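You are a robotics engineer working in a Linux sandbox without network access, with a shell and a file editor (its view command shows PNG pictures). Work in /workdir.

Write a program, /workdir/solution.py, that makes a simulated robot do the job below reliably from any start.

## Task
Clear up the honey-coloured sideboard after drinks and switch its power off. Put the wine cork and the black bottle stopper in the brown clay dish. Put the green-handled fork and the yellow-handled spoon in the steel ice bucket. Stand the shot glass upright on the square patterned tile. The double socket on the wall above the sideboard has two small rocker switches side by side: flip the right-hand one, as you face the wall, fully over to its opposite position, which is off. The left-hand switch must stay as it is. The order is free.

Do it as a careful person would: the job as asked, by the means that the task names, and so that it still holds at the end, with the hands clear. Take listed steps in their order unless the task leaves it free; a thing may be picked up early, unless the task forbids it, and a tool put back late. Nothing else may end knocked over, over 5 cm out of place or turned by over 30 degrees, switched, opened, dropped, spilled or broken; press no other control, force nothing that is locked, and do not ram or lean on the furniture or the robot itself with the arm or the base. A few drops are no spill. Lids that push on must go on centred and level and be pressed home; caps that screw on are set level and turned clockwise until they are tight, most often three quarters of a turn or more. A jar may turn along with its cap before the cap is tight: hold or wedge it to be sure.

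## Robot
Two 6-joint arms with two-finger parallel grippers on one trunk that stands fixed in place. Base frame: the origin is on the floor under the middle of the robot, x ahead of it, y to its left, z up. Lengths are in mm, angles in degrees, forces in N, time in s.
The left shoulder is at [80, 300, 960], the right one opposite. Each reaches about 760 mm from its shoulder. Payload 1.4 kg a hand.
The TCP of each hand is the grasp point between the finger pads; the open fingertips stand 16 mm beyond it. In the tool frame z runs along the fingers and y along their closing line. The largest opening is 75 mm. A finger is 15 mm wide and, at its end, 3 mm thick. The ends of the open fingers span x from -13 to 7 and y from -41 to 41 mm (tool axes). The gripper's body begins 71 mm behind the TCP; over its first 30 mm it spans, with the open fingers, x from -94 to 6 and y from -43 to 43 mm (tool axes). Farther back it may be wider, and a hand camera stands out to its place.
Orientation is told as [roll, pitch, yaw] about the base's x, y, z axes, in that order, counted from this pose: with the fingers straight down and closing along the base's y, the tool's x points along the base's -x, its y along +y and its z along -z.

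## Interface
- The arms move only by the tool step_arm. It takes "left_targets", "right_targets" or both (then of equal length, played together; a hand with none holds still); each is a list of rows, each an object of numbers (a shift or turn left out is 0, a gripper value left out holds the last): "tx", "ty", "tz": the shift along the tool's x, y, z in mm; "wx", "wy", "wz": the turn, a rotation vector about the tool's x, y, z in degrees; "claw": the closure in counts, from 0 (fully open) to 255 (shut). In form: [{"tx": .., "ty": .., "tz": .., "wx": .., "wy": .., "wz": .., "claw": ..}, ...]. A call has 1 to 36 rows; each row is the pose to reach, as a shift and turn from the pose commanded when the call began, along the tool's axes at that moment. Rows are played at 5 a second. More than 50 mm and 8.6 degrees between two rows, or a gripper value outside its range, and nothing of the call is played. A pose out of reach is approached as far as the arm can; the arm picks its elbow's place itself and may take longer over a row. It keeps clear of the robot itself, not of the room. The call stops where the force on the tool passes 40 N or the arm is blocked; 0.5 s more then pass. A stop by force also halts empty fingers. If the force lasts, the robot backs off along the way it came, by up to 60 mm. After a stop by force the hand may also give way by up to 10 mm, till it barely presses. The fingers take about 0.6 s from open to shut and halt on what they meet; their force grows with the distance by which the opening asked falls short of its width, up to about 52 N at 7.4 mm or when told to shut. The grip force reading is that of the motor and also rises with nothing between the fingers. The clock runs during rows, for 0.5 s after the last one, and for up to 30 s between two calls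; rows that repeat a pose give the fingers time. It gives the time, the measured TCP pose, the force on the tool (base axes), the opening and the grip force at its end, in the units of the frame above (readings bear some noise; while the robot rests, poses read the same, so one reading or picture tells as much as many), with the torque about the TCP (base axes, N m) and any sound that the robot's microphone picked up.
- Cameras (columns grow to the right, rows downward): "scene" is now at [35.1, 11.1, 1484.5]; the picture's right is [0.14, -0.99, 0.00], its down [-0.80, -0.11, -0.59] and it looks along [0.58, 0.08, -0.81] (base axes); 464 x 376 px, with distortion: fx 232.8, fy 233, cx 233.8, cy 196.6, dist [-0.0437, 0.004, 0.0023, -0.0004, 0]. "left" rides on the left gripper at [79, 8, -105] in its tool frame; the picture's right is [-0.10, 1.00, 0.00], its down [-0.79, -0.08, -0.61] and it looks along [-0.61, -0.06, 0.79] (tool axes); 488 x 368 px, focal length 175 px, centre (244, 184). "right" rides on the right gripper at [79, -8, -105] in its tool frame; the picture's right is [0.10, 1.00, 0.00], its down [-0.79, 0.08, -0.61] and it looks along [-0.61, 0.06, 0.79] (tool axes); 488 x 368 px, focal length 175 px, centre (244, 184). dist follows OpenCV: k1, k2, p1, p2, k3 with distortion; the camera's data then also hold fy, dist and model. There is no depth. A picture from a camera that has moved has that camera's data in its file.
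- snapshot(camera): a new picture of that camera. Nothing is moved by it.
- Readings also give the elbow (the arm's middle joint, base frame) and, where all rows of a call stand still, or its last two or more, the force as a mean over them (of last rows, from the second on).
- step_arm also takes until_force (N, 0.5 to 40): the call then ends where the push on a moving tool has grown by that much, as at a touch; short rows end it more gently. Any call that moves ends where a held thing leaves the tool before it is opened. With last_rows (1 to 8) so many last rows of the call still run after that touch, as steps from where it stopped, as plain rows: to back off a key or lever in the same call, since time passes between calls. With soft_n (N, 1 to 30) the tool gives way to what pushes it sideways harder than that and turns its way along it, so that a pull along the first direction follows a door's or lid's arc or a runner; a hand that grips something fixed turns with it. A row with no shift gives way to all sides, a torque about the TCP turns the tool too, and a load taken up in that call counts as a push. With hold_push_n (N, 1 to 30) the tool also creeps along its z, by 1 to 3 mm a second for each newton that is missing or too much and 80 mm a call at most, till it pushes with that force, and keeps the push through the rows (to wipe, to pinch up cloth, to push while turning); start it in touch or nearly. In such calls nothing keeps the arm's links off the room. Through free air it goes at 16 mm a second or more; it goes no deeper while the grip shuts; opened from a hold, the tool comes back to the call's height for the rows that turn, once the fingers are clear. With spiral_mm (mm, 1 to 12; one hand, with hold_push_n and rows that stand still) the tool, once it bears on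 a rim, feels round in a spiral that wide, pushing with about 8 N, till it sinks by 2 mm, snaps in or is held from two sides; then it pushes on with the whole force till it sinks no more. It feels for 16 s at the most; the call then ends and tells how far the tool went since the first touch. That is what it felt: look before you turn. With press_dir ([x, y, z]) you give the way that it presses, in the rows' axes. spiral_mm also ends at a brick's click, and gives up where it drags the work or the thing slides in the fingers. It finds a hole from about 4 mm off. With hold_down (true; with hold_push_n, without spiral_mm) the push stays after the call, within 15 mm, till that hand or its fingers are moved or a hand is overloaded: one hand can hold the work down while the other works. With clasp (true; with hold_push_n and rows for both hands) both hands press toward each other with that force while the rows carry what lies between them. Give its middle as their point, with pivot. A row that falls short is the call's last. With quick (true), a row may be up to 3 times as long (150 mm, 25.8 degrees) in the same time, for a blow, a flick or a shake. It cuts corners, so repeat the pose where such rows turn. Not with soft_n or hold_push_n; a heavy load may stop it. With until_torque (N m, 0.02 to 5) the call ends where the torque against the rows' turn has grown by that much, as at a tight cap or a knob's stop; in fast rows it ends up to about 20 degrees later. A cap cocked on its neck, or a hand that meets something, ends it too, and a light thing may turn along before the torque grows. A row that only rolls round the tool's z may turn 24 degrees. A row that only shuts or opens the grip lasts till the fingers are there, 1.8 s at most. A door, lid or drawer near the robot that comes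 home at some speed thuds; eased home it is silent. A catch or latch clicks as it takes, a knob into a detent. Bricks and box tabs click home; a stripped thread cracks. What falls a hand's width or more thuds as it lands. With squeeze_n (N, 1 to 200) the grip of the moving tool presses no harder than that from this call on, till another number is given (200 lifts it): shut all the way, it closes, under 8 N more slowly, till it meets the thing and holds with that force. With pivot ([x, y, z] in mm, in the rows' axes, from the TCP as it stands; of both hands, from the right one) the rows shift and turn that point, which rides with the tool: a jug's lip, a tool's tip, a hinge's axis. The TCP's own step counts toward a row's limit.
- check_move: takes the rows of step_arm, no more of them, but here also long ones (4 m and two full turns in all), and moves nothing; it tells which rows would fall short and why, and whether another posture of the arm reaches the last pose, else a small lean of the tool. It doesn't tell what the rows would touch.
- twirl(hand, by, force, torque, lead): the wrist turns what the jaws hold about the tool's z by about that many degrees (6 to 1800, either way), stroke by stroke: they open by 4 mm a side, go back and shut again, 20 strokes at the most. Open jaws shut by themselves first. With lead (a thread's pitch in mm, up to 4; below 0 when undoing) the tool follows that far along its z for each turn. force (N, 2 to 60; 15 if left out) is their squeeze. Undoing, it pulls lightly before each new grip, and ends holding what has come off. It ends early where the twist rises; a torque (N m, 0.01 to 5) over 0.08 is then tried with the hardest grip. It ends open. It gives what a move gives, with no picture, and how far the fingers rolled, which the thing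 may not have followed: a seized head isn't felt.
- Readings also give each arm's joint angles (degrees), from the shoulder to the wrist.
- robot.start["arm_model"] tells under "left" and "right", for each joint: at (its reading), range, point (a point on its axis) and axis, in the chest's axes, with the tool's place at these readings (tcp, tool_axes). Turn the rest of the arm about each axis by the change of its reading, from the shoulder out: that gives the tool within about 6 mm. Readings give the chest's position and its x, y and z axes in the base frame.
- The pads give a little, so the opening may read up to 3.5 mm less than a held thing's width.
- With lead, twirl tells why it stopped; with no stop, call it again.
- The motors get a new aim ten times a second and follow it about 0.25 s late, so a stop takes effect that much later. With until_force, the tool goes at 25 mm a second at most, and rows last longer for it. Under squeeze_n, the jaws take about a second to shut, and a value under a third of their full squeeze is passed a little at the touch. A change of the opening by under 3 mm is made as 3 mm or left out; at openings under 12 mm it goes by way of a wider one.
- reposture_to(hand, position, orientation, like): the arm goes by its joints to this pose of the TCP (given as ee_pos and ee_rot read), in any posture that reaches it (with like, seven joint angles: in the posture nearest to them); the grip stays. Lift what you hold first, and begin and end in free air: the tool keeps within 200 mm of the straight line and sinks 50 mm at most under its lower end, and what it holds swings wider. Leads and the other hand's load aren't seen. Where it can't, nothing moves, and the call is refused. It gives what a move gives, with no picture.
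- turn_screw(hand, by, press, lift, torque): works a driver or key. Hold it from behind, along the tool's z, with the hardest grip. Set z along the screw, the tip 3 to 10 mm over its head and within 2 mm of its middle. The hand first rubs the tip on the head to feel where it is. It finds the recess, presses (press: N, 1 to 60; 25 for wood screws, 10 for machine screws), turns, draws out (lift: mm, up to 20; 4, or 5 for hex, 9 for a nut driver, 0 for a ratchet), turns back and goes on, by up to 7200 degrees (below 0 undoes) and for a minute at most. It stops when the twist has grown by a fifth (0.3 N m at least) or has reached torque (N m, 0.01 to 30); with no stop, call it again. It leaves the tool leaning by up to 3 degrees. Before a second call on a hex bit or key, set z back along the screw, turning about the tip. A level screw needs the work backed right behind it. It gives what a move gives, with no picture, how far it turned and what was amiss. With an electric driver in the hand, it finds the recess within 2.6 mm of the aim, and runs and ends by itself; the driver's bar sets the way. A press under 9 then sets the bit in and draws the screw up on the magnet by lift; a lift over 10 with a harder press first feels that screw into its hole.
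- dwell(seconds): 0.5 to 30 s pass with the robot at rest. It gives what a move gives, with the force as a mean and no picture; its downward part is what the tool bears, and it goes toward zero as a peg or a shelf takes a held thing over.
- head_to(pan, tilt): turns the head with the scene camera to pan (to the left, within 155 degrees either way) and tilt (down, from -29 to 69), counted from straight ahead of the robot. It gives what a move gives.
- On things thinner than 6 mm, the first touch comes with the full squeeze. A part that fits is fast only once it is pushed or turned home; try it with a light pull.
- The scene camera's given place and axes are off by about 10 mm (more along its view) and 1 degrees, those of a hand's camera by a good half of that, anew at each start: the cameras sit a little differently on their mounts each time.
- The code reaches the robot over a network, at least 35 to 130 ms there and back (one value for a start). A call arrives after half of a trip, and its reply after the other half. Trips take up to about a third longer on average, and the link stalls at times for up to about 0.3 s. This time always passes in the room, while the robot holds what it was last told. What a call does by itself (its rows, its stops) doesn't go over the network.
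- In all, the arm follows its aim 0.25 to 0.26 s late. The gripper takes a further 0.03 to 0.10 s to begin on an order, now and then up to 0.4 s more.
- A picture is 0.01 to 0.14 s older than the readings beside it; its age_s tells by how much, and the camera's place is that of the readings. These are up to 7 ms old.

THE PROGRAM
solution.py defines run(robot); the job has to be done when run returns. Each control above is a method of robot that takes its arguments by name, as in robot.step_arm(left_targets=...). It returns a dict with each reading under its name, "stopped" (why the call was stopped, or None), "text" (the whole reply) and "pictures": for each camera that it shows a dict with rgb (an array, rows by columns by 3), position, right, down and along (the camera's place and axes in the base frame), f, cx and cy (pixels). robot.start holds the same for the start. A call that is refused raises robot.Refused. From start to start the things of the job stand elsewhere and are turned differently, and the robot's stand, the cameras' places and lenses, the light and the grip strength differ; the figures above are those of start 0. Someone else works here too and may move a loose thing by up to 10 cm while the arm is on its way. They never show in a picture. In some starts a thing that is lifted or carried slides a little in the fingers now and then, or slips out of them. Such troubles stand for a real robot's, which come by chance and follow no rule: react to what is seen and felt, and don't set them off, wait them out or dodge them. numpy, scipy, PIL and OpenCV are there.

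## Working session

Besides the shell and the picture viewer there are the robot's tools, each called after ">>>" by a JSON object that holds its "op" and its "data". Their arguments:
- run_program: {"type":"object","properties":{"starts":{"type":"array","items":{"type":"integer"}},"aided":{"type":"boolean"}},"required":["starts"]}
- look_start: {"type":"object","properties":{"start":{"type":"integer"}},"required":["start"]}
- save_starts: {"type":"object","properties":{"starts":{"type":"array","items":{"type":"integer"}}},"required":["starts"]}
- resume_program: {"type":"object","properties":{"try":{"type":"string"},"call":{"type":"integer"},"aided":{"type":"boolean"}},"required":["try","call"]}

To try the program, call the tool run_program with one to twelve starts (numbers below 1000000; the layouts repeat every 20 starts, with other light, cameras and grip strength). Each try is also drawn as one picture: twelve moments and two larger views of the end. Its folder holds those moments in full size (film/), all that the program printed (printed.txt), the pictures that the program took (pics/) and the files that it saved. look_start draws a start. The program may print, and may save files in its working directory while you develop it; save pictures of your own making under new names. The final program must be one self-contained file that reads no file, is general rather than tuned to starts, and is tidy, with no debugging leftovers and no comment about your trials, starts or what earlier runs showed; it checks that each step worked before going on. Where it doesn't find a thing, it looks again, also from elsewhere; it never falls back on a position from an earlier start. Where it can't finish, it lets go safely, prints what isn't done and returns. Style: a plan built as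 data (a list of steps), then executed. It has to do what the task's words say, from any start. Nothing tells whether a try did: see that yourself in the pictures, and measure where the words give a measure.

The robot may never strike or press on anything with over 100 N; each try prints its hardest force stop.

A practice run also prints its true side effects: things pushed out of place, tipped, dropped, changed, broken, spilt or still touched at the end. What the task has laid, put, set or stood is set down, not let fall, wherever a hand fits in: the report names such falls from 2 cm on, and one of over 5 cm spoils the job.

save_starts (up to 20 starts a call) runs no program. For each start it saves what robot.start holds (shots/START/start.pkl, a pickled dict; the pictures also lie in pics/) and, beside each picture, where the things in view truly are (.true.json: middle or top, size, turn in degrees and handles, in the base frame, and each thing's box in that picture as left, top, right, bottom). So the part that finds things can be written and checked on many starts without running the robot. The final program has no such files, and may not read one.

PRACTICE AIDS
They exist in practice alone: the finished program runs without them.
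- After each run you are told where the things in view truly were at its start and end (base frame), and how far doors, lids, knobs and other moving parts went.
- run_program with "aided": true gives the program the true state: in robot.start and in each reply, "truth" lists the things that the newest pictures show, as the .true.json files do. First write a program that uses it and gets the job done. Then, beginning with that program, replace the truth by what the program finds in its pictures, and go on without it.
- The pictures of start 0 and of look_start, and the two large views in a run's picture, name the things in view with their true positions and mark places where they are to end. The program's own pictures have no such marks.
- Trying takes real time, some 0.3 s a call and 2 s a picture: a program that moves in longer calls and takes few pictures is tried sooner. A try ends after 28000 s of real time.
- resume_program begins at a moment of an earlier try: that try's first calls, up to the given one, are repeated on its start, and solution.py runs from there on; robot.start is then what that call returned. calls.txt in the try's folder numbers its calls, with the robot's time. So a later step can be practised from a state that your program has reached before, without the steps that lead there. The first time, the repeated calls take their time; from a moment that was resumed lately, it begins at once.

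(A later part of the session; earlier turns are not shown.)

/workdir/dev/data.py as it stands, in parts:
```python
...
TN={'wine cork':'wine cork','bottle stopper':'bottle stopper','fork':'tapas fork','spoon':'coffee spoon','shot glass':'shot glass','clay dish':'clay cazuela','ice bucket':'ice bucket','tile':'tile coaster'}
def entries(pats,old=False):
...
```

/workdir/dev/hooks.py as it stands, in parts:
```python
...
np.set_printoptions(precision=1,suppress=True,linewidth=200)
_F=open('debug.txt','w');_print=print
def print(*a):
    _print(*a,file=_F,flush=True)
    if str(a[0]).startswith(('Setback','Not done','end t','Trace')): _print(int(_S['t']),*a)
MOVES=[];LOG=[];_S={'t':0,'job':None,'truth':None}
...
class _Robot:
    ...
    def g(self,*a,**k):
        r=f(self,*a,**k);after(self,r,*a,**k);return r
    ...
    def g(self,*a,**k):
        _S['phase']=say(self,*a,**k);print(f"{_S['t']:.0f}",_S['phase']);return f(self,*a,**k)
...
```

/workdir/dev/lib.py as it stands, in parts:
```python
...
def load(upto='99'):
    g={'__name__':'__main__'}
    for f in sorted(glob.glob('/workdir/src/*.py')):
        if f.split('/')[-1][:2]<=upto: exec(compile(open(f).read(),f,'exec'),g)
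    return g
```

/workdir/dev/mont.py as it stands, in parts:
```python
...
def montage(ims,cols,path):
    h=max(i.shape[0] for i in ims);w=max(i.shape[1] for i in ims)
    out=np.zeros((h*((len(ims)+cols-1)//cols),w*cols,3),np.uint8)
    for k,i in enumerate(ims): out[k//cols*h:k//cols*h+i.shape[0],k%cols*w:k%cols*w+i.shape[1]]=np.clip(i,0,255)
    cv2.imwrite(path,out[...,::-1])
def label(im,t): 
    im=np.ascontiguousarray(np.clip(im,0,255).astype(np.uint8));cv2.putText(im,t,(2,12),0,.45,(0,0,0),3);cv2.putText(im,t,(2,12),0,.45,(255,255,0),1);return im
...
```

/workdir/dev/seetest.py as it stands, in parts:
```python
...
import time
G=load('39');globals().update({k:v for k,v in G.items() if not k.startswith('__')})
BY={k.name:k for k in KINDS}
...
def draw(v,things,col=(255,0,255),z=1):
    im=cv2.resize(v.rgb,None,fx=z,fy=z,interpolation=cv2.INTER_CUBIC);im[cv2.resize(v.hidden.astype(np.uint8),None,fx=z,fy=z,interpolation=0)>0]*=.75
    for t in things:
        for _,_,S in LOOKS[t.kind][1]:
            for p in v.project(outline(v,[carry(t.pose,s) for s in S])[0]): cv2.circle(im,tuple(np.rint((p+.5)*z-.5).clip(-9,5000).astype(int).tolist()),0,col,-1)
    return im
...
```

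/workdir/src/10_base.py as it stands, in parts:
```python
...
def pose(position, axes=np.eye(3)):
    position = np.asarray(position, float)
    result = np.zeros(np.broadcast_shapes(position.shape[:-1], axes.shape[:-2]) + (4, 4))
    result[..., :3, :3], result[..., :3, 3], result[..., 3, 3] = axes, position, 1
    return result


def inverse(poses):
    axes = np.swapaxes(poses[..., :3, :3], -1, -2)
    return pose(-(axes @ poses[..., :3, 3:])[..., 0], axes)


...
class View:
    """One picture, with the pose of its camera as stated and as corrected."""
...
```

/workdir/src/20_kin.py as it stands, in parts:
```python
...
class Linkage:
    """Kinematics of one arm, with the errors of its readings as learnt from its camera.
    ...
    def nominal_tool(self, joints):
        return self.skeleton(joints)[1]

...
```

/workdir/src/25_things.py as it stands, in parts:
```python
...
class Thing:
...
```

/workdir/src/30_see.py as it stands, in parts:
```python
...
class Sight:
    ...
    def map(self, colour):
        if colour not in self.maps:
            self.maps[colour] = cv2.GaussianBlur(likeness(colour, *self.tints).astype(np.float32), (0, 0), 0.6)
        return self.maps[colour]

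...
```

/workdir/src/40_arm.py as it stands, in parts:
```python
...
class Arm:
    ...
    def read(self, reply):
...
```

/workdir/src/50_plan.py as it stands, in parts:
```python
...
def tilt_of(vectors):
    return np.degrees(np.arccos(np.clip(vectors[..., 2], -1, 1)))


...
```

>>> {"op": "run_program", "data": {"starts": [2,5,7,17], "aided": true}}

```text
start 2: the program ran to its end; ended at 849 s after 363 calls; force stops 0; side effects: shot tipped; picture: runs/007_start2/film.png
truly, at the start (base frame, mm): wine cork middle [500.0, -314.0, 774.0], turned 0.0 degrees; clay cazuela middle [640.0, -274.0, 780.0], turned 0.0 degrees; bottle stopper middle [526.0, -215.0, 783.0], turned -168.0 degrees; tapas fork middle [431.0, -112.0, 767.0], turned -82.0 degrees; ice bucket middle [627.0, -58.0, 822.0], turned -71.0 degrees; coffee spoon middle [462.0, -2.0, 767.0], turned -9.0 degrees; shot glass middle [476.0, 67.0, 791.0], turned -177.0 degrees; tile coaster middle [532.0, 203.0, 767.0], turned 92.0 degrees; green table protector middle [526.0, 261.0, 761.0], turned 0.0 degrees; citronella candle middle [428.0, 531.0, 816.0], turned 0.0 degrees; ceramic globe lantern middle [575.0, 491.0, 868.0], turned 0.0 degrees; red painted cup middle [645.0, 386.0, 813.0], turned 0.0 degrees; bar drawer middle [508.0, 330.0, 623.0], slid to 0.0 (shut 0.0, open 291.0); copper wine rack middle [555.0, 678.0, 945.0], turned 18.0 degrees; garnacha wine bottle middle [532.0, 671.0, 858.0], turned 24.0 degrees; crianza wine bottle middle [532.0, 671.0, 948.0], turned 23.0 degrees
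truly, at the end (base frame, mm): wine cork middle [641.0, -250.0, 780.0], turned 15.0 degrees; clay cazuela middle [640.0, -274.0, 780.0], turned 0.0 degrees; bottle stopper middle [640.0, -299.0, 789.0], turned 178.0 degrees; tapas fork middle [640.0, -51.0, 825.0], turned -154.0 degrees; ice bucket middle [633.0, -51.0, 822.0], turned -75.0 degrees; coffee spoon middle [626.0, -49.0, 827.0], turned 157.0 degrees; shot glass middle [539.0, 195.0, 791.0], turned -109.0 degrees; tile coaster middle [528.0, 199.0, 767.0], turned 90.0 degrees; citronella candle middle [428.0, 531.0, 816.0], turned 0.0 degrees; copper wine rack middle [555.0, 678.0, 945.0], turned 18.0 degrees; ceramic globe lantern middle [575.0, 491.0, 868.0], turned 0.0 degrees; reserva wine bottle middle [532.0, 671.0, 1039.0], turned 19.0 degrees; crianza wine bottle middle [532.0, 671.0, 949.0], turned 21.0 degrees
truly, parts that move: bar drawer slides from 0 (shut) to 291 (open) mm: 0 at the start, 0 to 0 on the way, 0 at the end; fourth socket switch turns from -7 (shut) to 7 (open) degrees: 7 at the start, -7 to 7 on the way, -7 at the end; third socket switch turns from -7 (shut) to 7 (open) degrees: -7 at the start, -7 to -7 on the way, -7 at the end; picnic drawer slides from 0 (shut) to 291 (open) mm: 0 at the start, 0 to 0 on the way, 0 at the end; picnic cupboard bolt slides from 0 (shut) to 24 (open) mm: 0 at the start, 0 to 0 on the way, 0 at the end; bar cupboard bolt slides from 0 (shut) to 24 (open) mm: 0 at the start, 0 to 0 on the way, 0 at the end
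517 Setback: the shot glass is not in sight
625 Setback: the shot glass is not in sight
748 Setback: the shot glass is not in sight
831 Setback: no way to take the shot glass
842 Setback: no way to take the shot glass
842 Setback: no way to take the shot glass
842 Setback: no way to take the shot glass
842 Setback: no way to take the shot glass
842 Not done: put the shot glass on the tile
842 end t 842.0 cpu 111

start 5: the program ran to its end; ended at 482 s after 251 calls; force stops 1, the hardest at 43 N; side effects: none; picture: runs/007_start5/film.png
truly, at the start (base frame, mm): wine cork middle [517.0, -139.0, 774.0], turned 122.0 degrees; clay cazuela middle [640.0, -130.0, 780.0], turned 0.0 degrees; bottle stopper middle [523.0, -62.0, 783.0], turned 54.0 degrees; tapas fork middle [460.0, 10.0, 767.0], turned 90.0 degrees; ice bucket middle [583.0, 89.0, 822.0], turned -88.0 degrees; coffee spoon middle [480.0, 100.0, 767.0], turned 90.0 degrees; shot glass middle [494.0, 289.0, 791.0], turned 118.0 degrees; tile coaster middle [632.0, 271.0, 767.0], turned -68.0 degrees; fourth socket switch middle [829.0, -265.0, 1067.0], turned to 7.0 degrees (shut -7.0, open 7.0); third socket switch middle [829.0, -235.0, 1067.0], turned to -7.0 degrees (shut -7.0, open 7.0); green table protector middle [526.0, 405.0, 761.0], turned 0.0 degrees; bar drawer middle [558.0, 330.0, 623.0], slid to 0.0 (shut 0.0, open 291.0); red painted cup middle [645.0, 530.0, 813.0], turned 0.0 degrees; picnic drawer middle [558.0, -80.0, 623.0], slid to 0.0 (shut 0.0, open 291.0); ceramic globe lantern middle [575.0, 635.0, 868.0], turned 0.0 degrees
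truly, at the end (base frame, mm): wine cork middle [641.0, -105.0, 780.0], turned -120.0 degrees; clay cazuela middle [642.0, -127.0, 780.0], turned 1.0 degrees; bottle stopper middle [639.0, -152.0, 789.0], turned 38.0 degrees; tapas fork middle [592.0, 88.0, 824.0], turned -147.0 degrees; ice bucket middle [583.0, 89.0, 822.0], turned -87.0 degrees; coffee spoon middle [491.0, 154.0, 767.0], turned 90.0 degrees; shot glass middle [628.0, 270.0, 799.0], turned 114.0 degrees; tile coaster middle [632.0, 271.0, 767.0], turned -68.0 degrees; fourth socket switch middle [829.0, -265.0, 1067.0], turned to 7.0 degrees (shut -7.0, open 7.0); third socket switch middle [829.0, -235.0, 1067.0], turned to -7.0 degrees (shut -7.0, open 7.0); citronella candle middle [428.0, 675.0, 816.0], turned 0.0 degrees
truly, parts that move: fourth socket switch turns from -7 (shut) to 7 (open) degrees: 7 at the start, -7 to 7 on the way, 7 at the end; third socket switch turns from -7 (shut) to 7 (open) degrees: -7 at the start, -7 to -7 on the way, -7 at the end; bar drawer slides from 0 (shut) to 291 (open) mm: 0 at the start, 0 to 0 on the way, 0 at the end; picnic drawer slides from 0 (shut) to 291 (open) mm: 0 at the start, 0 to 0 on the way, 0 at the end; picnic cupboard bolt slides from 0 (shut) to 24 (open) mm: 0 at the start, 0 to 0 on the way, 0 at the end
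182 Setback: the spoon has moved
195 Setback: no way to take the spoon
195 Setback: no way to take the spoon
425 Setback: the right arm stopped: stopped in row 4 (right hand): the force on the tool passed its limit at 43 N (the readings are from after the stop); the commanded pose is now the measured one
470 Setback: no way to take the spoon
470 Setback: no way to take the spoon
470 Setback: no way to take the spoon
470 Setback: no way to take the spoon
470 Setback: no way to take the spoon
470 Setback: no way to take the spoon
470 Not done: put the spoon in the ice bucket
470 end t 470.7 cpu 80

start 7: the program ran to its end; ended at 2303 s after 975 calls; force stops 0; side effects: ice bucket tipped; ice bucket was pushed out of place; clay cazuela was pushed out of place; picture: runs/007_start7/film.png
truly, at the start (base frame, mm): wine cork middle [361.0, 229.0, 774.0], turned 170.0 degrees; clay cazuela middle [574.0, 274.0, 780.0], turned -98.0 degrees; bottle stopper middle [419.0, 208.0, 783.0], turned -168.0 degrees; tapas fork middle [365.0, 342.0, 767.0], turned -111.0 degrees; ice bucket middle [570.0, 432.0, 822.0], turned 0.0 degrees; coffee spoon middle [430.0, 462.0, 767.0], turned 90.0 degrees; shot glass middle [359.0, 512.0, 791.0], turned -36.0 degrees; tile coaster middle [545.0, 566.0, 767.0], turned -64.0 degrees; fourth socket switch middle [729.0, 35.0, 1067.0], turned to 7.0 degrees (shut -7.0, open 7.0); third socket switch middle [729.0, 65.0, 1067.0], turned to -7.0 degrees (shut -7.0, open 7.0); picnic drawer middle [458.0, 220.0, 623.0], slid to 0.0 (shut 0.0, open 291.0); bar drawer middle [458.0, 630.0, 623.0], slid to 0.0 (shut 0.0, open 291.0)
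truly, at the end (base frame, mm): wine cork middle [361.0, 229.0, 774.0], turned 170.0 degrees; clay cazuela middle [549.0, 160.0, 779.0], turned -122.0 degrees; bottle stopper middle [522.0, 331.0, 783.0], turned -151.0 degrees; tapas fork middle [365.0, 342.0, 767.0], turned -111.0 degrees; ice bucket middle [649.0, 208.0, 822.0], turned -36.0 degrees; coffee spoon middle [430.0, 462.0, 767.0], turned 90.0 degrees; shot glass middle [540.0, 565.0, 799.0], turned -36.0 degrees; tile coaster middle [545.0, 566.0, 767.0], turned -64.0 degrees; fourth socket switch middle [729.0, 35.0, 1067.0], turned to -7.0 degrees (shut -7.0, open 7.0); third socket switch middle [729.0, 65.0, 1067.0], turned to -7.0 degrees (shut -7.0, open 7.0)
truly, parts that move: fourth socket switch turns from -7 (shut) to 7 (open) degrees: 7 at the start, -7 to 7 on the way, -7 at the end; third socket switch turns from -7 (shut) to 7 (open) degrees: -7 at the start, -7 to -7 on the way, -7 at the end; picnic drawer slides from 0 (shut) to 291 (open) mm: 0 at the start, 0 to 0 on the way, 0 at the end; bar drawer slides from 0 (shut) to 291 (open) mm: 0 at the start, 0 to 0 on the way, 0 at the end; cutlery drawer slides from 0 (shut) to 291 (open) mm: 0 at the start, 0 to 0 on the way, 0 at the end; bar cupboard bolt slides from 0 (shut) to 24 (open) mm: 0 at the start, 0 to 0 on the way, 0 at the end; picnic cupboard bolt slides from 0 (shut) to 24 (open) mm: 0 at the start, 0 to 0 on the way, 0 at the end
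129 Setback: the ice bucket is not in sight
179 Setback: the ice bucket is not in sight
223 Setback: the ice bucket is not in sight
273 Setback: the ice bucket is not in sight
318 Setback: the ice bucket is not in sight
372 Setback: the ice bucket is not in sight
416 Setback: the clay dish is not where it was
482 Setback: the clay dish is not in sight
541 Setback: the clay dish is not in sight
597 Setback: the clay dish is not in sight
653 Setback: the clay dish is not in sight
709 Setback: the clay dish is not in sight
854 Setback: the ice bucket is not in sight
921 Setback: the ice bucket is not in sight
980 Setback: the ice bucket is not in sight
1039 Setback: the ice bucket is not in sight
1097 Setback: the ice bucket is not in sight
1154 Setback: the ice bucket is not in sight
1222 Setback: the clay dish is not in sight
1280 Setback: the clay dish is not in sight
1347 Setback: the clay dish is not in sight
1406 Setback: the clay dish is not in sight
1464 Setback: the clay dish is not in sight
1523 Setback: the clay dish is not in sight
1590 Setback: the ice bucket is not in sight
1657 Setback: the ice bucket is not in sight
1716 Setback: the ice bucket is not in sight
1783 Setback: the ice bucket is not in sight
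1848 Setback: the ice bucket is not in sight
1906 Setback: the ice bucket is not in sight
1973 Setback: the clay dish is not in sight
2033 Setback: the clay dish is not in sight
2092 Setback: the clay dish is not in sight
2160 Setback: the clay dish is not in sight
2227 Setback: the clay dish is not in sight
2295 Setback: the clay dish is not in sight
2303 Not done: put the fork in the ice bucket
2303 Not done: put the spoon in the ice bucket
2303 Not done: put the bottle stopper in the clay dish
2303 Not done: put the wine cork in the clay dish
2303 end t 2303.4 cpu 312

start 17: the program ran to its end; ended at 400 s after 232 calls; force stops 0; side effects: none; picture: runs/007_start17/film.png
truly, at the start (base frame, mm): wine cork middle [482.0, -54.0, 774.0], turned -127.0 degrees; clay cazuela middle [590.0, -75.0, 780.0], turned 0.0 degrees; bottle stopper middle [384.0, -112.0, 783.0], turned 141.0 degrees; tapas fork middle [396.0, 111.0, 767.0], turned -111.0 degrees; ice bucket middle [567.0, 92.0, 822.0], turned -95.0 degrees; coffee spoon middle [463.0, 120.0, 767.0], turned -86.0 degrees; shot glass middle [430.0, 245.0, 791.0], turned 0.0 degrees; tile coaster middle [550.0, 295.0, 767.0], turned 0.0 degrees; fourth socket switch middle [729.0, -365.0, 1067.0], turned to 7.0 degrees (shut -7.0, open 7.0); third socket switch middle [729.0, -335.0, 1067.0], turned to -7.0 degrees (shut -7.0, open 7.0); green table protector middle [476.0, 460.0, 761.0], turned 0.0 degrees; bar drawer middle [458.0, 230.0, 623.0], slid to 0.0 (shut 0.0, open 291.0); picnic drawer middle [458.0, -180.0, 623.0], slid to 0.0 (shut 0.0, open 291.0); red painted cup middle [595.0, 585.0, 813.0], turned 0.0 degrees; ceramic globe lantern middle [525.0, 690.0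, 868.0], turned 0.0 degrees; cutlery drawer middle [458.0, 640.0, 623.0], slid to 0.0 (shut 0.0, open 291.0)
truly, at the end (base frame, mm): wine cork middle [587.0, -50.0, 780.0], turned -179.0 degrees; clay cazuela middle [593.0, -74.0, 780.0], turned 1.0 degrees; bottle stopper middle [586.0, -101.0, 789.0], turned 126.0 degrees; tapas fork middle [579.0, 87.0, 828.0], turned 158.0 degrees; ice bucket middle [567.0, 92.0, 822.0], turned -95.0 degrees; coffee spoon middle [567.0, 92.0, 824.0], turned 156.0 degrees; shot glass middle [547.0, 298.0, 799.0], turned 23.0 degrees; tile coaster middle [551.0, 295.0, 767.0], turned 0.0 degrees; fourth socket switch middle [729.0, -365.0, 1067.0], turned to 7.0 degrees (shut -7.0, open 7.0); third socket switch middle [729.0, -335.0, 1067.0], turned to -7.0 degrees (shut -7.0, open 7.0); green table protector middle [476.0, 460.0, 761.0], turned 0.0 degrees; bar drawer middle [458.0, 230.0, 623.0], slid to 0.0 (shut 0.0, open 291.0); red painted cup middle [595.0, 585.0, 813.0], turned 0.0 degrees; ceramic globe lantern middle [525.0, 690.0, 868.0], turned 0.0 degrees; cutlery drawer middle [458.0, 640.0, 623.0], slid to 0.0 (shut 0.0, open 291.0)
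truly, parts that move: fourth socket switch turns from -7 (shut) to 7 (open) degrees: 7 at the start, 7 to 7 on the way, 7 at the end; third socket switch turns from -7 (shut) to 7 (open) degrees: -7 at the start, -7 to -7 on the way, -7 at the end; bar drawer slides from 0 (shut) to 291 (open) mm: 0 at the start, 0 to 0 on the way, 0 at the end; picnic drawer slides from 0 (shut) to 291 (open) mm: 0 at the start, 0 to 0 on the way, 0 at the end; cutlery drawer slides from 0 (shut) to 291 (open) mm: 0 at the start, 0 to 0 on the way, 0 at the end; bar cupboard bolt slides from 0 (shut) to 24 (open) mm: 0 at the start, 0 to 0 on the way, 0 at the end; picnic cupboard bolt slides from 0 (shut) to 24 (open) mm: 0 at the start, 0 to 0 on the way, 0 at the end
han a row can; nothing moved
397 Setback: a move was refused: row 1 steps farther than a row can; nothing moved
397 Setback: a move was refused: row 1 steps farther than a row can; nothing moved
397 Setback: a move was refused: row 1 steps farther than a row can; nothing moved
397 Setback: a move was refused: row 1 steps farther than a row can; nothing moved
397 Setback: a move was refused: row 1 steps farther than a row can; nothing moved
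397 Setback: a move was refused: row 1 steps farther than a row can; nothing moved
397 Setback: a move was refused: row 1 steps farther than a row can; nothing moved
397 Setback: a move was refused: row 1 steps farther than a row can; nothing moved
397 Setback: a move was refused: row 1 steps farther than a row can; nothing moved
397 Setback: a move was refused: row 1 steps farther than a row can; nothing moved
397 Setback: a move was refused: row 1 steps farther than a row can; nothing moved
397 Setback: a move was refused: row 1 steps farther than a row can; nothing moved
397 Setback: a move was refused: row 1 steps farther than a row can; nothing moved
397 Setback: a move was refused: row 1 steps farther than a row can; nothing moved
397 Setback: a move was refused: row 1 steps farther than a row can; nothing moved
397 Setback: a move was refused: row 1 steps farther than a row can; nothing moved
397 Setback: a move was refused: row 1 steps farther than a row can; nothing moved
397 Setback: a move was refused: row 1 steps farther than a row can; nothing moved
397 Setback: a move was refused: row 1 steps farther than a row can; nothing moved
397 Setback: a move was refused: row 1 steps farther than a row can; nothing moved
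397 Setback: a move was refused: row 1 steps farther than a row can; nothing moved
397 Setback: a move was refused: row 1 steps farther than a row can; nothing moved
397 Setback: a move was refused: row 1 steps farther than a row can; nothing moved
397 Setback: a move was refused: row 1 steps farther than a row can; nothing moved
397 Setback: a move was refused: row 1 steps farther than a row can; nothing moved
397 Setback: a move was refused: row 1 steps farther than a row can; nothing moved
397 Setback: a move was refused: row 1 steps farther than a row can; nothing moved
397 Setback: a move was refused: row 1 steps farther than a row can; nothing moved
397 Setback: a move was refused: row 1 steps farther than a row can; nothing moved
397 Not done: flip the right-hand switch
397 end t 397.1 cpu 69
```

```bash
cd /workdir
python3 - <<'E'
p='/workdir/dev/hooks.py';s=open(p).read()
s=s.replace("    if str(a[0]).startswith(('Setback','Not done','end t','Trace')): _print(int(_S['t']),*a)","""    if str(a[0]).startswith(('Setback','Not done','end t','Trace')) and a[0] not in _SAID: _SAID.add(a[0]);_print(int(_S['t']),*[x if x.startswith('Trace') else x[:70] for x in map(str,a)])
    if str(a[0]).startswith('Setback'):
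        _S['n']=_S.get('n',0)+1
        if _S['n']>7: raise RuntimeError('too many setbacks')""").replace("_F=open(","_SAID=set();_F=open(")
open(p,'w').write(s)
E
echo "--- 7"; head -24 runs/007_start7/debug.txt | cut -c1-200; echo "--- 17"; grep -n -A22 ' switch' runs/007_start17/debug.txt | head -24 | cut -c1-170; echo "--- 5"; grep -A32 ' switch$' runs/007_start5/debug.txt | grep -v '^[0-9]* switch' | head -44| cut -c1-150
```

```text
--- 7
12 survey
  12 #3 scene dish 588,271 | tile 560,564 | pper 429,206 | fork 378,342 | poon 443,465 | cork 373,231 | lass 376,518 MISSING ice bucket in:
44 cal left 38 tips True [-1.6  0.6  0.2  5.  -3.9  0.9 -0.6  1.2  2.8] res [0.3 0.7 1.2]
44 survey
  48 #12 scene dish 2,4 | tile 2,5 | pper -1,4 | fork 0,5 | poon 0,8 | cork 1,7 | lass 4,11 MISSING ice bucket in:
79 cal right 44 tips False [-4.2  1.2 -3.6 -9.3  0.6 -1.4  3.1 -1.8 -3.8] res [0.5 0.9 2.9]
79 survey
  87 #21 scene dish 2,4 | tile 2,5 | pper -1,4 | fork 0,5 | poon 0,9 | cork 1,7 | lass 4,11 MISSING ice bucket in:
87 lookout [423.2 226.4 763. ]
  94 #22 left dish -1,-1 | pper -0,1 | cork -0,0 MISSING ice bucket in:
94 lookout [424.7 416.4 763. ]
  97 #23 left poon -0,1 MISSING ice bucket in:
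97 lookout [426.2 606.4 763. ]
  101 #24 left  MISSING ice bucket in:
101 lookout [427.8 796.4 763. ]
  108 #25 left  MISSING ice bucket in:
108 lookout [573.2 225.2 763. ]
  115 #26 left poon -0,-2 MISSING ice bucket in:
115 lookout [574.7 415.2 763. ]
  119 #27 left  MISSING ice bucket in:
119 lookout [576.2 605.2 763. ]
  127 #28 left tile 1,1 MISSING ice bucket in:
127 lookout [577.8 795.2 763. ]
  130 #29 left  MISSING ice bucket in:
--- 17
80:397 switch
81-Setback: a move was refused: row 1 steps farther than a row can; nothing moved
82-   press [557.5 303.8 823.7] [1.3 0.  0.2] False
83-Setback: a move was refused: row 1 steps farther than a row can; nothing moved
84-   press [557.5 303.8 823.7] [1.3 0.  0.2] False
85-Setback: a move was refused: row 1 steps farther than a row can; nothing moved
86-   press [557.5 303.8 823.7] [1.3 0.  0.2] False
87-Setback: a move was refused: row 1 steps farther than a row can; nothing moved
88:397 switch
89-Setback: a move was refused: row 1 steps farther than a row can; nothing moved
90-   press [557.5 303.8 823.7] [1.3 0.  0.2] False
91-Setback: a move was refused: row 1 steps farther than a row can; nothing moved
92-   press [557.5 303.8 823.7] [1.3 0.  0.2] False
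93-Setback: a move was refused: row 1 steps farther than a row can; nothing moved
94-   press [557.5 303.8 823.7] [1.3 0.  0.2] False
95-Setback: a move was refused: row 1 steps farther than a row can; nothing moved
96:397 switch
97-Setback: a move was refused: row 1 steps farther than a row can; nothing moved
98-   press [557.5 303.8 823.7] [1.3 0.  0.2] False
99-Setback: a move was refused: row 1 steps farther than a row can; nothing moved
100-   press [557.5 303.8 823.7] [1.3 0.  0.2] False
101-Setback: a move was refused: row 1 steps farther than a row can; nothing moved
102-   press [557.5 303.8 823.7] [1.3 0.  0.2] False
103-Setback: a move was refused: row 1 steps farther than a row can; nothing moved
--- 5
  408 #52 socket [476.2 -57.8 305.1] 1 7.0
  410 #53 socket [476.2 -58.9 304.6] 1 7.0
   press [ 755.  -261.7 1068.7] [-6.   0.6  0.1] False
  412 #54 socket [476.4 -59.2 304.5] 1 7.0
   press [ 759.4 -260.  1072.7] [-7.4 -0.7  1.4] False
  413 #55 socket [476.7 -58.  304.5] 1 7.0
   press [ 776.9 -257.5 1073.1] [ 0.4 -0.4 -2.3] False
   press [ 790.3 -255.3 1074. ] [-12.9  -0.3  -0. ] False
   press [ 792.5 -255.4 1074.4] [-13.2  -0.3  -0.4] False
  STOP stopped in row 4 (right hand): the force on the tool passed its limit at 43 N (the readings are from after the stop); the commanded pose is now
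  SOUND heard click
   press [ 794.6 -256.6 1075.6] [-38.4  -1.2  -1.7] True
Setback: the right arm stopped: stopped in row 4 (right hand): the force on the tool passed its limit at 43 N (the readings are from after the stop); 
  427 grip 30 -> 29.2 0.1 at [ 794.3 -265.6 1075.1] tilt 108.0
   press [ 767.2 -268.1 1092.4] [ 0.2  0.1 -3.2] False
430 survey
  438 #56 scene dish 1,-1 | cket -1,-5 | tile 5,1 | pper 2,-1 | poon 0,3 | cork 3,-1 | lass 10,3  in: fork
  447 #57 socket [476.6 -58.  304.8] -1 -7.0
   press [ 730.1 -254.4 1071.3] [-2.7  0.8  0.2] False
  448 #58 socket [476.4 -58.9 304.8] -1 -7.0
   press [ 754.2 -258.5 1070.6] [-7.5  0.9 -0.2] False
  450 #59 socket [476.4 -59.1 304.2] -1 -7.0
  452 #60 socket [476.6 -59.6 304.8] -1 -7.0
   press [ 789.6 -259.5 1065.3] [-11.5  -0.5  -0.1] False
   press [ 792.6 -259.3 1063.8] [-15.9  -0.6  -0.5] False
  SOUND heard click
   press [ 795.2 -259.2 1063.2] [-27.7  -1.1  -1.1] True
  464 #61 socket [476.2 -58.5 305.7] 1 7.0
464 survey
  471 #62 scene dish 1,-1 | cket -2,-5 | tile 5,2 | pper 3,-1 | poon -0,3 | cork 3,-2 | lass 10,3  in: fork
Setback: no way to take the spoon
471 survey
  471 #63 scene dish 1,-2 | cket -2,-5 | tile 5,2 | pper 2,-1 | poon 0,3 | cork 4,0 | lass 10,3  in: fork
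Setback: no way to take the spoon
471 survey
  471 #64 scene dish 2,-1 | cket -1,-5 | tile 5,2 | pper 2,-1 | poon 0,3 | cork 3,-1 | lass 10,3  in: fork
Setback: no way to take the spoon
471 survey
  471 #65 scene dish 1,-2 | cket -2,-5 | tile 6,3 | pper 3,-2 | poon 0,4 | cork 3,-1 | lass 10,3  in: fork
Setback: no way to take the spoon
471 survey
  471 #66 scene dish 1,-2 | cket -2,-5 | tile 5,3 | pper 3,-1 | poon -0,3 | cork 3,-2 | lass 10,3  in: fork
Setback: no way to take the spoon
471 survey
```

```bash
cd /workdir && sed -n 68,79p runs/007_start17/debug.txt | cut -c1-160; cd dev; cat > t5.py <<'E'
from seetest import *
M=pickle.load(open('../runs/007_start17/moves.pkl','rb'));i=next(i for i,m in enumerate(M) if m['t']>=396.5)
for m in M[i-2:i+1]: print(m['t'],m['j0'],m['aim0'],m['aims'][0],m['aims'][-1],m['j1'],len(m['aims']))
E=list(entries(['007_start7']));ims=[]
def shown(e):
    v=View(e['pic']);im=v.rgb*e['gain'];h=np.unpackbits(e['hidden'])[:im.shape[0]*im.shape[1]].reshape(im.shape[:2])>0;im[h]*=.7;return im
ims=[label(cv2.resize(shown(E[12])[110:294,90:334],None,fx=2,fy=2,interpolation=cv2.INTER_CUBIC),'12'),label(shown(E[23]),'23'),label(shown(E[27]),'27')]
montage(ims,3,'/workdir/view/m.png')
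E
python3 t5.py
```

```text
359 take shot glass left [437.5 249.3 790.5]
  368 #45 left lass 2,0  in: spoon fork
  372 #46 left lass 2,1  in: spoon fork
  381 grip 0 -> 39.3 16.4 at [436.6 252.4 796.9] tilt 8.0
383 set_down shot glass tile
  388 #47 left tile 3,3  in: spoon fork
  settle miss [ 3.3  0.9 12.4] [ 0.  -1.1  0.1]
  397 grip 54 -> 53.8 0.0 at [557.5 303.8 823.7] tilt 8.0
Setback: a move was refused: row 1 steps farther than a row can; nothing moved
Setback: a move was refused: row 1 steps farther than a row can; nothing moved
Setback: a move was refused: row 1 steps farther than a row can; nothing moved
Setback: a move was refused: row 1 steps farther than a row can; nothing moved
393.6 [-1.06 55.33 44.66 67.37  1.86 -2.05] [-1.47 60.41 47.52 63.31  1.35 -2.42] [-1.37 60.69 47.8  63.    1.31 -2.14] [-1.28 61.58 48.54 62.09  1.2  -1.52] [-0.94 55.34 44.94 66.97  1.69 -1.74] 4
395.2 [-0.94 55.34 44.94 66.97  1.69 -1.74] [-1.28 61.58 48.54 62.09  1.2  -1.52] [-1.28 61.58 48.54 62.09  1.2  -1.52] [-1.28 61.58 48.54 62.09  1.2  -1.52] [-0.87 54.65 44.79 68.51  1.9  -1.87] 3
397.1 [-0.87 54.65 44.79 68.51  1.9  -1.87] [-1.28 61.58 48.54 62.09  1.2  -1.52] [-1.28 55.84 45.05 70.79  1.56 -1.54] [-1.3  48.96 38.31 79.11  1.58 -1.7 ] [-0.87 54.65 44.79 68.51  1.9  -1.87] 8
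```

View /workdir/view/m.png

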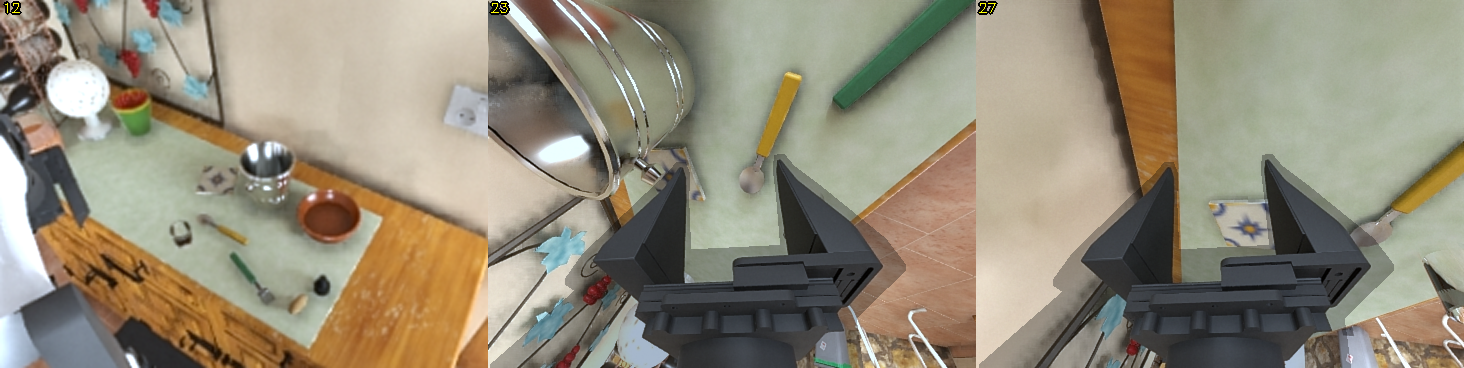

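```bash
cd /workdir/dev; cat > t6.py <<'E'
from seetest import *
M=pickle.load(open('../runs/007_start17/moves.pkl','rb'));st=pickle.load(open('../shots/17/start.pkl','rb'));L=Linkage(st,'left')
for m in M:
    if 374<m['t']<396: print(m['t'],'aim',L.nominal_tool(m['aims'][-1])[:3,3].round(1),'at',L.nominal_tool(m['j1'])[:3,3].round(1),'F',m['force'],'fr',m['fr'][1:4])
E
python3 t6.py; grep -n -B3 -A22 'take shot' ../runs/007_start2/debug.txt | head -34 | cut -c1-170; grep -n -A8 'take spoon' ../runs/007_start5/debug.txt | head -14 | cut -c1-170
```

```text
374.2 aim [427.2 244.2 793. ] at [429.6 241.5 797.4] F [ 0.1 -0.7  2.1] fr [0.89 0.2  0.13]
375.3 aim [432.8 237.5 805.2] at [429.  240.5 799.4] F [ 1.6 -0.9 -1.5] fr [0.89 0.2  0.13]
376.5 aim [431.4 243.5 796. ] at [431.4 241.4 798.7] F [ 0.9 -0.9  1.2] fr [0.89 0.2  0.13]
377.6 aim [431.4 243.5 796. ] at [431.3 241.4 798.6] F [-1.77 -0.07  0.77] fr [0.89 0.2  0.13]
381.0 aim [434.8 244.1 840.6] at [430.8 243.1 834.4] F [ 6.2 -1.3 -2.6] fr [0.89 0.2  0.13]
383.3 aim [550.1 295.3 837.8] at [550.4 290.6 839.7] F [-7.7 -0.1 -0.7] fr [0.64 0.54 0.22]
387.7 aim [551.6 298.9 838.5] at [552.2 296.8 839.3] F [-8.  -0.3 -1.5] fr [0.7  0.87 0.72]
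389.1 aim [549.8 293.2 800.4] at [554.7 295.6 825.2] F [4.9 0.4 9.7] fr [0.54 0.84 0.81]
390.9 aim [546.5 290.6 783.7] at [554.8 295.4 823.7] F [-7.   0.7 11.9] fr [1.6  1.17 1.6 ]
392.2 aim [542.6 290.  768.7] at [555.2 294.9 822.5] F [-6.6  1.1 14.8] fr [1.6  1.17 1.6 ]
393.6 aim [538.  291.9 755. ] at [555.5 295.7 821.2] F [-3.6  0.5 20.2] fr [1.6 1.6 1.6]
395.2 aim [538.  291.9 755. ] at [551.3 296.9 827.3] F [1.33 0.   0.25] fr [1.6 1.6 1.6]
65-  367 #44 right dish -0,-1 | pper 2,-1 | cork 4,-0  in: spoon fork
66-367 survey
67-  373 #45 scene dish 1,-1 | cket -2,-4 | tile 2,-4 | pper 2,-4 | cork 3,-7 | lass 2,-3  in: spoon fork
68:373 take shot glass left [471.6  70.3 790.5]
69-  384 #46 left tile 2,3 | lass 1,3  in: spoon fork
70-  settle miss [ 1.  -1.2 -1.7] [-0.3 -0.2 -0. ]
71-  392 #47 left tile 3,2 | lass 2,3  in: spoon fork
72-  401 grip 0 -> 39.8 18.7 at [470.4  79.3 799. ] tilt 7.0
73-402 set_down shot glass tile
74-  406 #48 left tile 2,4  in: spoon fork
75-  settle miss [ 30.4  -8.9 -20.8] [-0.2 -5.7  0.2]
76-  415 grip 54 -> 54.0 0.0 at [555.9 207.1 787.1] tilt 13.0
77-  417 #49 left tile 1,4 MISSING shot glass in: spoon fork
78-417 survey
79-  425 #50 scene dish 1,-1 | cket -2,-4 | tile 4,-4 | pper 2,-5 | cork 1,-7 MISSING shot glass in: spoon fork
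80-425 lookout [525.6 201.8 771. ]
81-  432 #51 left tile 1,4 MISSING shot glass in: spoon fork
82-432 lookout [ 454.9 -267.2  763. ]
83-  442 #52 right dish 0,1 | pper 2,-1 | cork 2,-1 MISSING shot glass in: spoon fork
84-442 lookout [455.  -77.2 763. ]
85-  452 #53 right  MISSING shot glass in: spoon fork
86-452 lookout [455.1 112.8 763. ]
87-  460 #54 right tile 3,1 MISSING shot glass in: spoon fork
88-460 lookout [455.2 302.8 763. ]
89-  473 #55 left  MISSING shot glass in: spoon fork
90-473 lookout [ 604.9 -267.2  763. ]
24:163 take spoon left [466.1 115.8 767.5]
25-  174 #27 left poon 0,1  in: fork
26-  settle miss [-1.   1.6  1.6] [ 0.4  0.3 -0.2]
27-  182 #28 left  MISSING spoon in: fork
28-Setback: the spoon has moved
29-  184 grip 48 -> 48.4 0.1 at [458.7  58.5 813.2] tilt 11.0
30-187 survey
31-  195 #29 scene dish 1,-1 | cket -2,-5 | tile 0,-0 | pper -2,0 | poon 0,4 | cork 1,1 | lass 4,2  in: fork
32-Setback: no way to take the spoon
```

```bash
cd /workdir/dev; cat > t6.py <<'E'
from seetest import *
def shown(e,hid=False):
    v=View(e['pic']);v.pose=e['pose'];v.rgb=v.rgb*e['gain']
    if hid: v.hidden=np.unpackbits(e['hidden'])[:v.hidden.size].reshape(v.hidden.shape)>0
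    return v
if __name__=='__main__':
  ims=[]
  for r,ii in (('007_start2',[47,48,49,51]),('007_start17',[46,47]),('007_start5',[27,28])):
    E=list(entries([r]))
    for i in ii:
        e=E[i];v=shown(e);L=[Thing(BY[e['load'][0]],e['tool']@e['load'][1])] if e['load'] else []
        ims.append(label(draw(v,L)[20:290,84:404],e['id']));t=e['truth']['shot glass']
        if e['load']: print(e['id'],t['centre'],t['tilt'],t['foot_top_z'],L[0].position,tilt_of(L[0].axis),e['opening'])
  montage(ims,4,'/workdir/view/m.png')
  for e in entries(['007*','005*','004*']):
    if e['load'] and e['side']!='scene':
        t=e['truth'].get(TN[e['load'][0]]);m=e['truth'].get('green table protector');W=pose([m['centre'][0]-174,m['centre'][1]-595,763])@inverse(e['mat']);P=W@e['tool']@e['load'][1]
        if TN[e['load'][0]] in e['shown']: print(e['id'],e['load'][0][-4:],((t['centre']-P[:3,3])@(W@e['tool'])[:3,:3]).round().astype(int),round(t['tilt']),round(tilt_of(P[:3,2])),end='; ')
E
python3 t6.py
```

```text
Traceback (most recent call last):
  File "/workdir/dev/t6.py", line 13, in <module>
    if e['load']: print(e['id'],t['centre'],t['tilt'],t['foot_top_z'],L[0].position,tilt_of(L[0].axis),e['opening'])
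                                                                                    ^^^^^^^
NameError: name 'tilt_of' is not defined
```

```bash
cd /workdir/dev; sed -i "s/load('39')/load('69')/" seetest.py; python3 t6.py
```

```text
007s2:48 [532.0, 202.0, 811.0] 0 [783.0, 839.0] [528.74 212.39 829.22] 0.22146437932431637 39.9
007s17:47 [548.0, 292.0, 811.0] 2 [783.0, 840.0] [558.21 297.69 829.71] 0.4313075257692919 39.8
007s17:24 fork [ 2 -2 -1] 23 113; 007s17:31 poon [ 3 -2 -1] 24 114; 007s17:37 pper [ 0  2 -3] 1 0; 007s17:42 cork [ 2 -1 -3] 1 89; 007s17:47 lass [ 6 -2 18] 2 0; 007s2:24 fork [-1  1 -1] 48 122; 007s2:33 poon [-3 -4  2] 49 122; 007s2:38 pper [-1  0 -1] 1 1; 007s2:43 cork [ 2  0 -3] 1 90; 007s2:48 lass [ 5 -4 18] 0 0; 007s5:24 fork [ 2  1 -2] 63 134; 007s5:34 pper [0 0 0] 1 1; 007s5:39 cork [ 1  1 -2] 17 97; 007s5:44 lass [ 2 -2 13] 11 1; 007s5:49 lass [ 3 -1 -2] 1 0; 007s7:78 pper [-2  1  1] 2 1; 007s7:80 pper [-3 -1  0] 1 2; 007s7:130 lass [ 7 -1 -3] 0 0; 005s6:24 fork [ 1  3 -3] 68 158; 005s6:25 fork [ 1  2 -2] 68 157; 005s6:32 poon [0 1 0] 63 150; 005s6:33 poon [1 2 2] 63 150; 005s6:37 pper [-1  0 -1] 1 0; 005s6:38 pper [0 0 0] 1 0; 005s6:42 cork [-1  0 -1] 8 98; 005s6:43 cork [0 0 0] 8 98; 005s6:47 lass [ 1 -4 -2] 1 1; 005s6:48 lass [ 0 -3 -1] 1 1; 005s8:21 fork [ 2 -2 -3] 66 156; 005s8:22 fork [ 2 -1 -3] 68 157; 005s8:26 poon [ 2 -1  1] 68 156; 005s8:27 poon [ 2 -1  2] 70 158; 005s8:31 pper [-2  2 -1] 7 7; 005s8:32 pper [-1  1  0] 8 7; 005s8:39 cork [-2  1 -1] 15 75; 005s8:40 cork [-1  1 -1] 15 75; 005s8:44 lass [ 4 -1  5] 1 1; 005s8:45 lass [ 4 -1  5] 1 0; 004s0:21 fork [ 1 -4 -2] 67 157; 004s0:22 fork [ 2 -1 -2] 68 157; 004s0:26 poon [ 1 -1 -2] 66 156; 004s0:27 poon [ 1 -1 -1] 67 157; 004s0:40 cork [ 0  0 -2] 6 84; 004s0:41 cork [ 0  1 -2] 8 82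; 004s0:45 lass [ 0 -1 -1] 1 1; 004s0:46 lass [ 1 -1 -1] 1 0; 004s0:62 pper [ 0  1 -1] 6 7; 004s0:63 pper [0 2 0] 7 8; 
```

View /workdir/view/m.png

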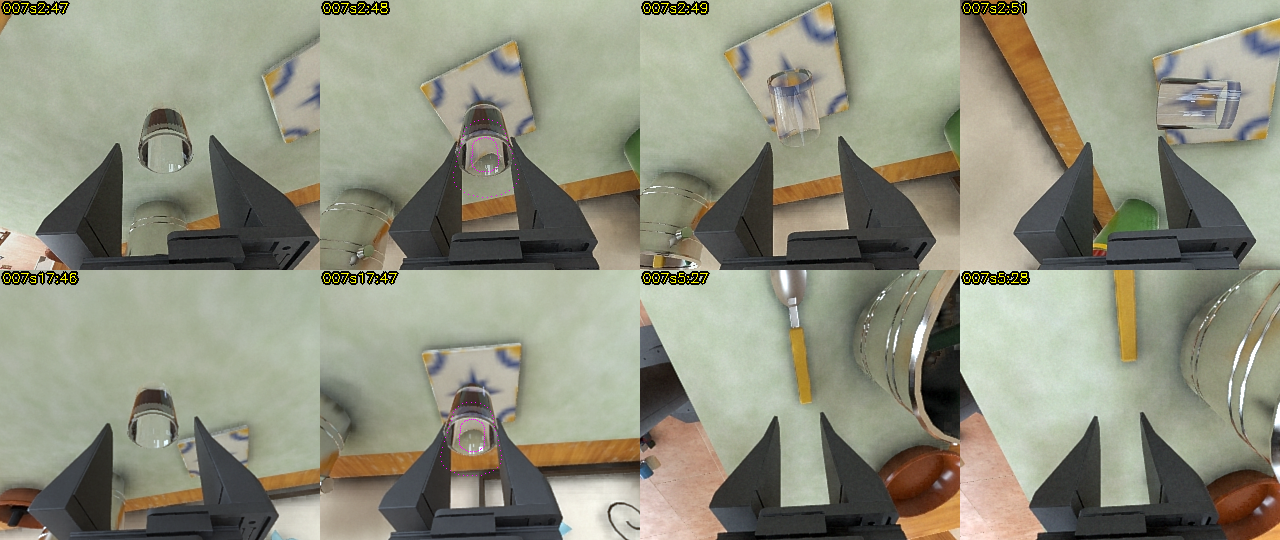

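```bash
cd /workdir && grep -n -E 'squeeze' runs/007_start17/calls.txt | tail -3 | cut -c1-140; head -3 runs/007_start17/calls.txt | cut -c1-140; grep -A14 'take shot' runs/007_start5/debug.txt | head -22 | cut -c1-130
cat > solution.py <<'E'
import numpy as np
def run(robot):
    def glass():
        r=robot.snapshot(camera='left');t=[x for x in r['truth'] if x['name']=='shot glass'][0];return t['foot_top_z'][0]-763,t['tilt']
    def go(z,n=3,**k):
        r=robot.step_arm(left_targets=[dict(tz=z*min(1,(i+1)/n),**k.pop('row',{}) if 0 else {}) for i in range(n+1)]);return r
    for depth,sq in ((0,20),(0,20),(0,40),(0,20),(-8,20),(0,20)):
        if depth: go(depth)
        r=robot.step_arm(left_targets=[dict(claw=255)]*3,squeeze_n=sq);z0=r['left_ee_pos'][2];o=[f"sq{sq} d{depth} open {r['left_opening']} f {r['left_finger_force']}:"]
        for i in range(3):
            r=go(-13);g=glass();o.append(f"{r['left_ee_pos'][2]-z0:.0f}/{g[0]:.0f}")
        r=robot.dwell(seconds=3);g=glass();o.append(f"wait {g[0]:.0f} tilt {g[1]} open {r['left_opening']}")
        down=g[0]+3;go(down,5);robot.step_arm(left_targets=[dict(claw=20)]*3,squeeze_n=200);r=go(39-down-depth)
        print(*o)
E
```

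```text
1 4.6 s step_arm
2 9.1 s step_arm
3 10.2 s head_to
305 take shot glass left [486.5 299.3 790.5]
  312 #42 left poon 2,3 | lass 4,3  in: fork
  settle miss [ 4.1 -0.3  3.8] [-0.2 -0.5 -0.1]
  321 #43 left lass -1,3  in: fork
  settle miss [ 2.9 -0.2  1.1] [-0.1 -0.7  0.1]
  330 grip 0 -> 39.0 16.3 at [481.3 300.4 798.1] tilt 31.0
332 set_down shot glass tile
  336 #44 left tile 1,2  in: fork
  settle miss [ 7.7 -0.6  8.7] [ 0.  -1.9 -0.1]
  346 grip 54 -> 54.2 0.0 at [614.9 281.7 787.5] tilt 28.0
  348 #45 left tile 3,2 MISSING shot glass in: fork
348 survey
  354 #46 scene dish 1,-1 | cket -2,-5 | tile 1,-1 | pper 2,-2 | poon 0,1 | cork 3,-1 | lass 13,5  in: fork
354 take shot glass left [643.8 283.3 798.5]
  362 #47 left tile 2,1 | lass 6,-0  in: fork
  settle miss [ 2.4 -0.1  3.3] [ 0.  -0.6 -0. ]
  371 #48 left tile 5,4 | lass 3,2  in: fork
  settle miss [-6.8  1.1 -6.7] [-0.2  1.2  0.1]
  380 grip 0 -> 37.8 15.7 at [622.6 280.4 795.7] tilt 36.0
382 set_down shot glass tile
  384 #49 left tile 0,1  in: fork
  392 grip 54 -> 53.8 0.1 at [609.3 279.5 795.7] tilt 37.0
```

```bash
cd /workdir && awk '$2>375 && $2<384' runs/007_start17/calls.txt
```

```text
180 375.3 s step_arm
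181 376.5 s step_arm
182 377.6 s step_arm
183 381.0 s step_arm
184 383.3 s step_arm
```

>>> {"op": "resume_program", "data": {"try": "007_start17", "call": 182, "aided": true}}

```text
start 17: the program ran to its end; ended at 474 s after 73 calls; force stops 0; side effects: none; picture: runs/008_start17/film.png
truly, at the start (base frame, mm): wine cork middle [482.0, -54.0, 774.0], turned -127.0 degrees; clay cazuela middle [590.0, -75.0, 780.0], turned 0.0 degrees; bottle stopper middle [384.0, -112.0, 783.0], turned 141.0 degrees; tapas fork middle [396.0, 111.0, 767.0], turned -111.0 degrees; ice bucket middle [567.0, 92.0, 822.0], turned -95.0 degrees; coffee spoon middle [463.0, 120.0, 767.0], turned -86.0 degrees; shot glass middle [430.0, 245.0, 791.0], turned 0.0 degrees; tile coaster middle [550.0, 295.0, 767.0], turned 0.0 degrees; fourth socket switch middle [729.0, -365.0, 1067.0], turned to 7.0 degrees (shut -7.0, open 7.0); third socket switch middle [729.0, -335.0, 1067.0], turned to -7.0 degrees (shut -7.0, open 7.0); green table protector middle [476.0, 460.0, 761.0], turned 0.0 degrees; bar drawer middle [458.0, 230.0, 623.0], slid to 0.0 (shut 0.0, open 291.0); picnic drawer middle [458.0, -180.0, 623.0], slid to 0.0 (shut 0.0, open 291.0); red painted cup middle [595.0, 585.0, 813.0], turned 0.0 degrees; ceramic globe lantern middle [525.0, 690.0, 868.0], turned 0.0 degrees; cutlery drawer middle [458.0, 640.0, 623.0], slid to 0.0 (shut 0.0, open 291.0)
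truly, at the end (base frame, mm): wine cork middle [587.0, -50.0, 780.0], turned -179.0 degrees; clay cazuela middle [593.0, -74.0, 780.0], turned 1.0 degrees; bottle stopper middle [586.0, -101.0, 789.0], turned 126.0 degrees; tapas fork middle [579.0, 87.0, 828.0], turned 158.0 degrees; ice bucket middle [567.0, 92.0, 822.0], turned -95.0 degrees; coffee spoon middle [567.0, 92.0, 824.0], turned 156.0 degrees; shot glass middle [426.0, 249.0, 791.0], turned 5.0 degrees; tile coaster middle [550.0, 295.0, 767.0], turned 0.0 degrees; fourth socket switch middle [729.0, -365.0, 1067.0], turned to 7.0 degrees (shut -7.0, open 7.0); third socket switch middle [729.0, -335.0, 1067.0], turned to -7.0 degrees (shut -7.0, open 7.0); bar drawer middle [458.0, 230.0, 623.0], slid to 0.0 (shut 0.0, open 291.0); green table protector middle [476.0, 460.0, 761.0], turned 0.0 degrees; cutlery drawer middle [458.0, 640.0, 623.0], slid to 0.0 (shut 0.0, open 291.0)
truly, parts that move: fourth socket switch turns from -7 (shut) to 7 (open) degrees: 7 at the start, 7 to 7 on the way, 7 at the end; third socket switch turns from -7 (shut) to 7 (open) degrees: -7 at the start, -7 to -7 on the way, -7 at the end; bar drawer slides from 0 (shut) to 291 (open) mm: 0 at the start, 0 to 0 on the way, 0 at the end; picnic drawer slides from 0 (shut) to 291 (open) mm: 0 at the start, 0 to 0 on the way, 0 at the end; cutlery drawer slides from 0 (shut) to 291 (open) mm: 0 at the start, 0 to 0 on the way, 0 at the end; bar cupboard bolt slides from 0 (shut) to 24 (open) mm: 0 at the start, 0 to 0 on the way, 0 at the end; picnic cupboard bolt slides from 0 (shut) to 24 (open) mm: 0 at the start, 0 to 0 on the way, 0 at the end
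sq20 d0 open 39.3 f 16.4: 4/3 18/17 29/27 wait 29 tilt 1 open 39.3
sq20 d0 open 38.5 f 15.6: 6/5 17/16 29/28 wait 28 tilt 1 open 38.5
sq40 d0 open 38.4 f 32.9: 1/0 13/12 27/26 wait 26 tilt 2 open 38.4
sq20 d0 open 38.1 f 16.6: 3/2 16/15 29/28 wait 29 tilt 1 open 38.1
sq20 d-8 open 38.7 f 16.6: 10/10 21/21 36/35 wait 37 tilt 0 open 38.7
sq20 d0 open 38.0 f 16.4: 6/5 16/15 30/29 wait 29 tilt 1 open 37.8
```

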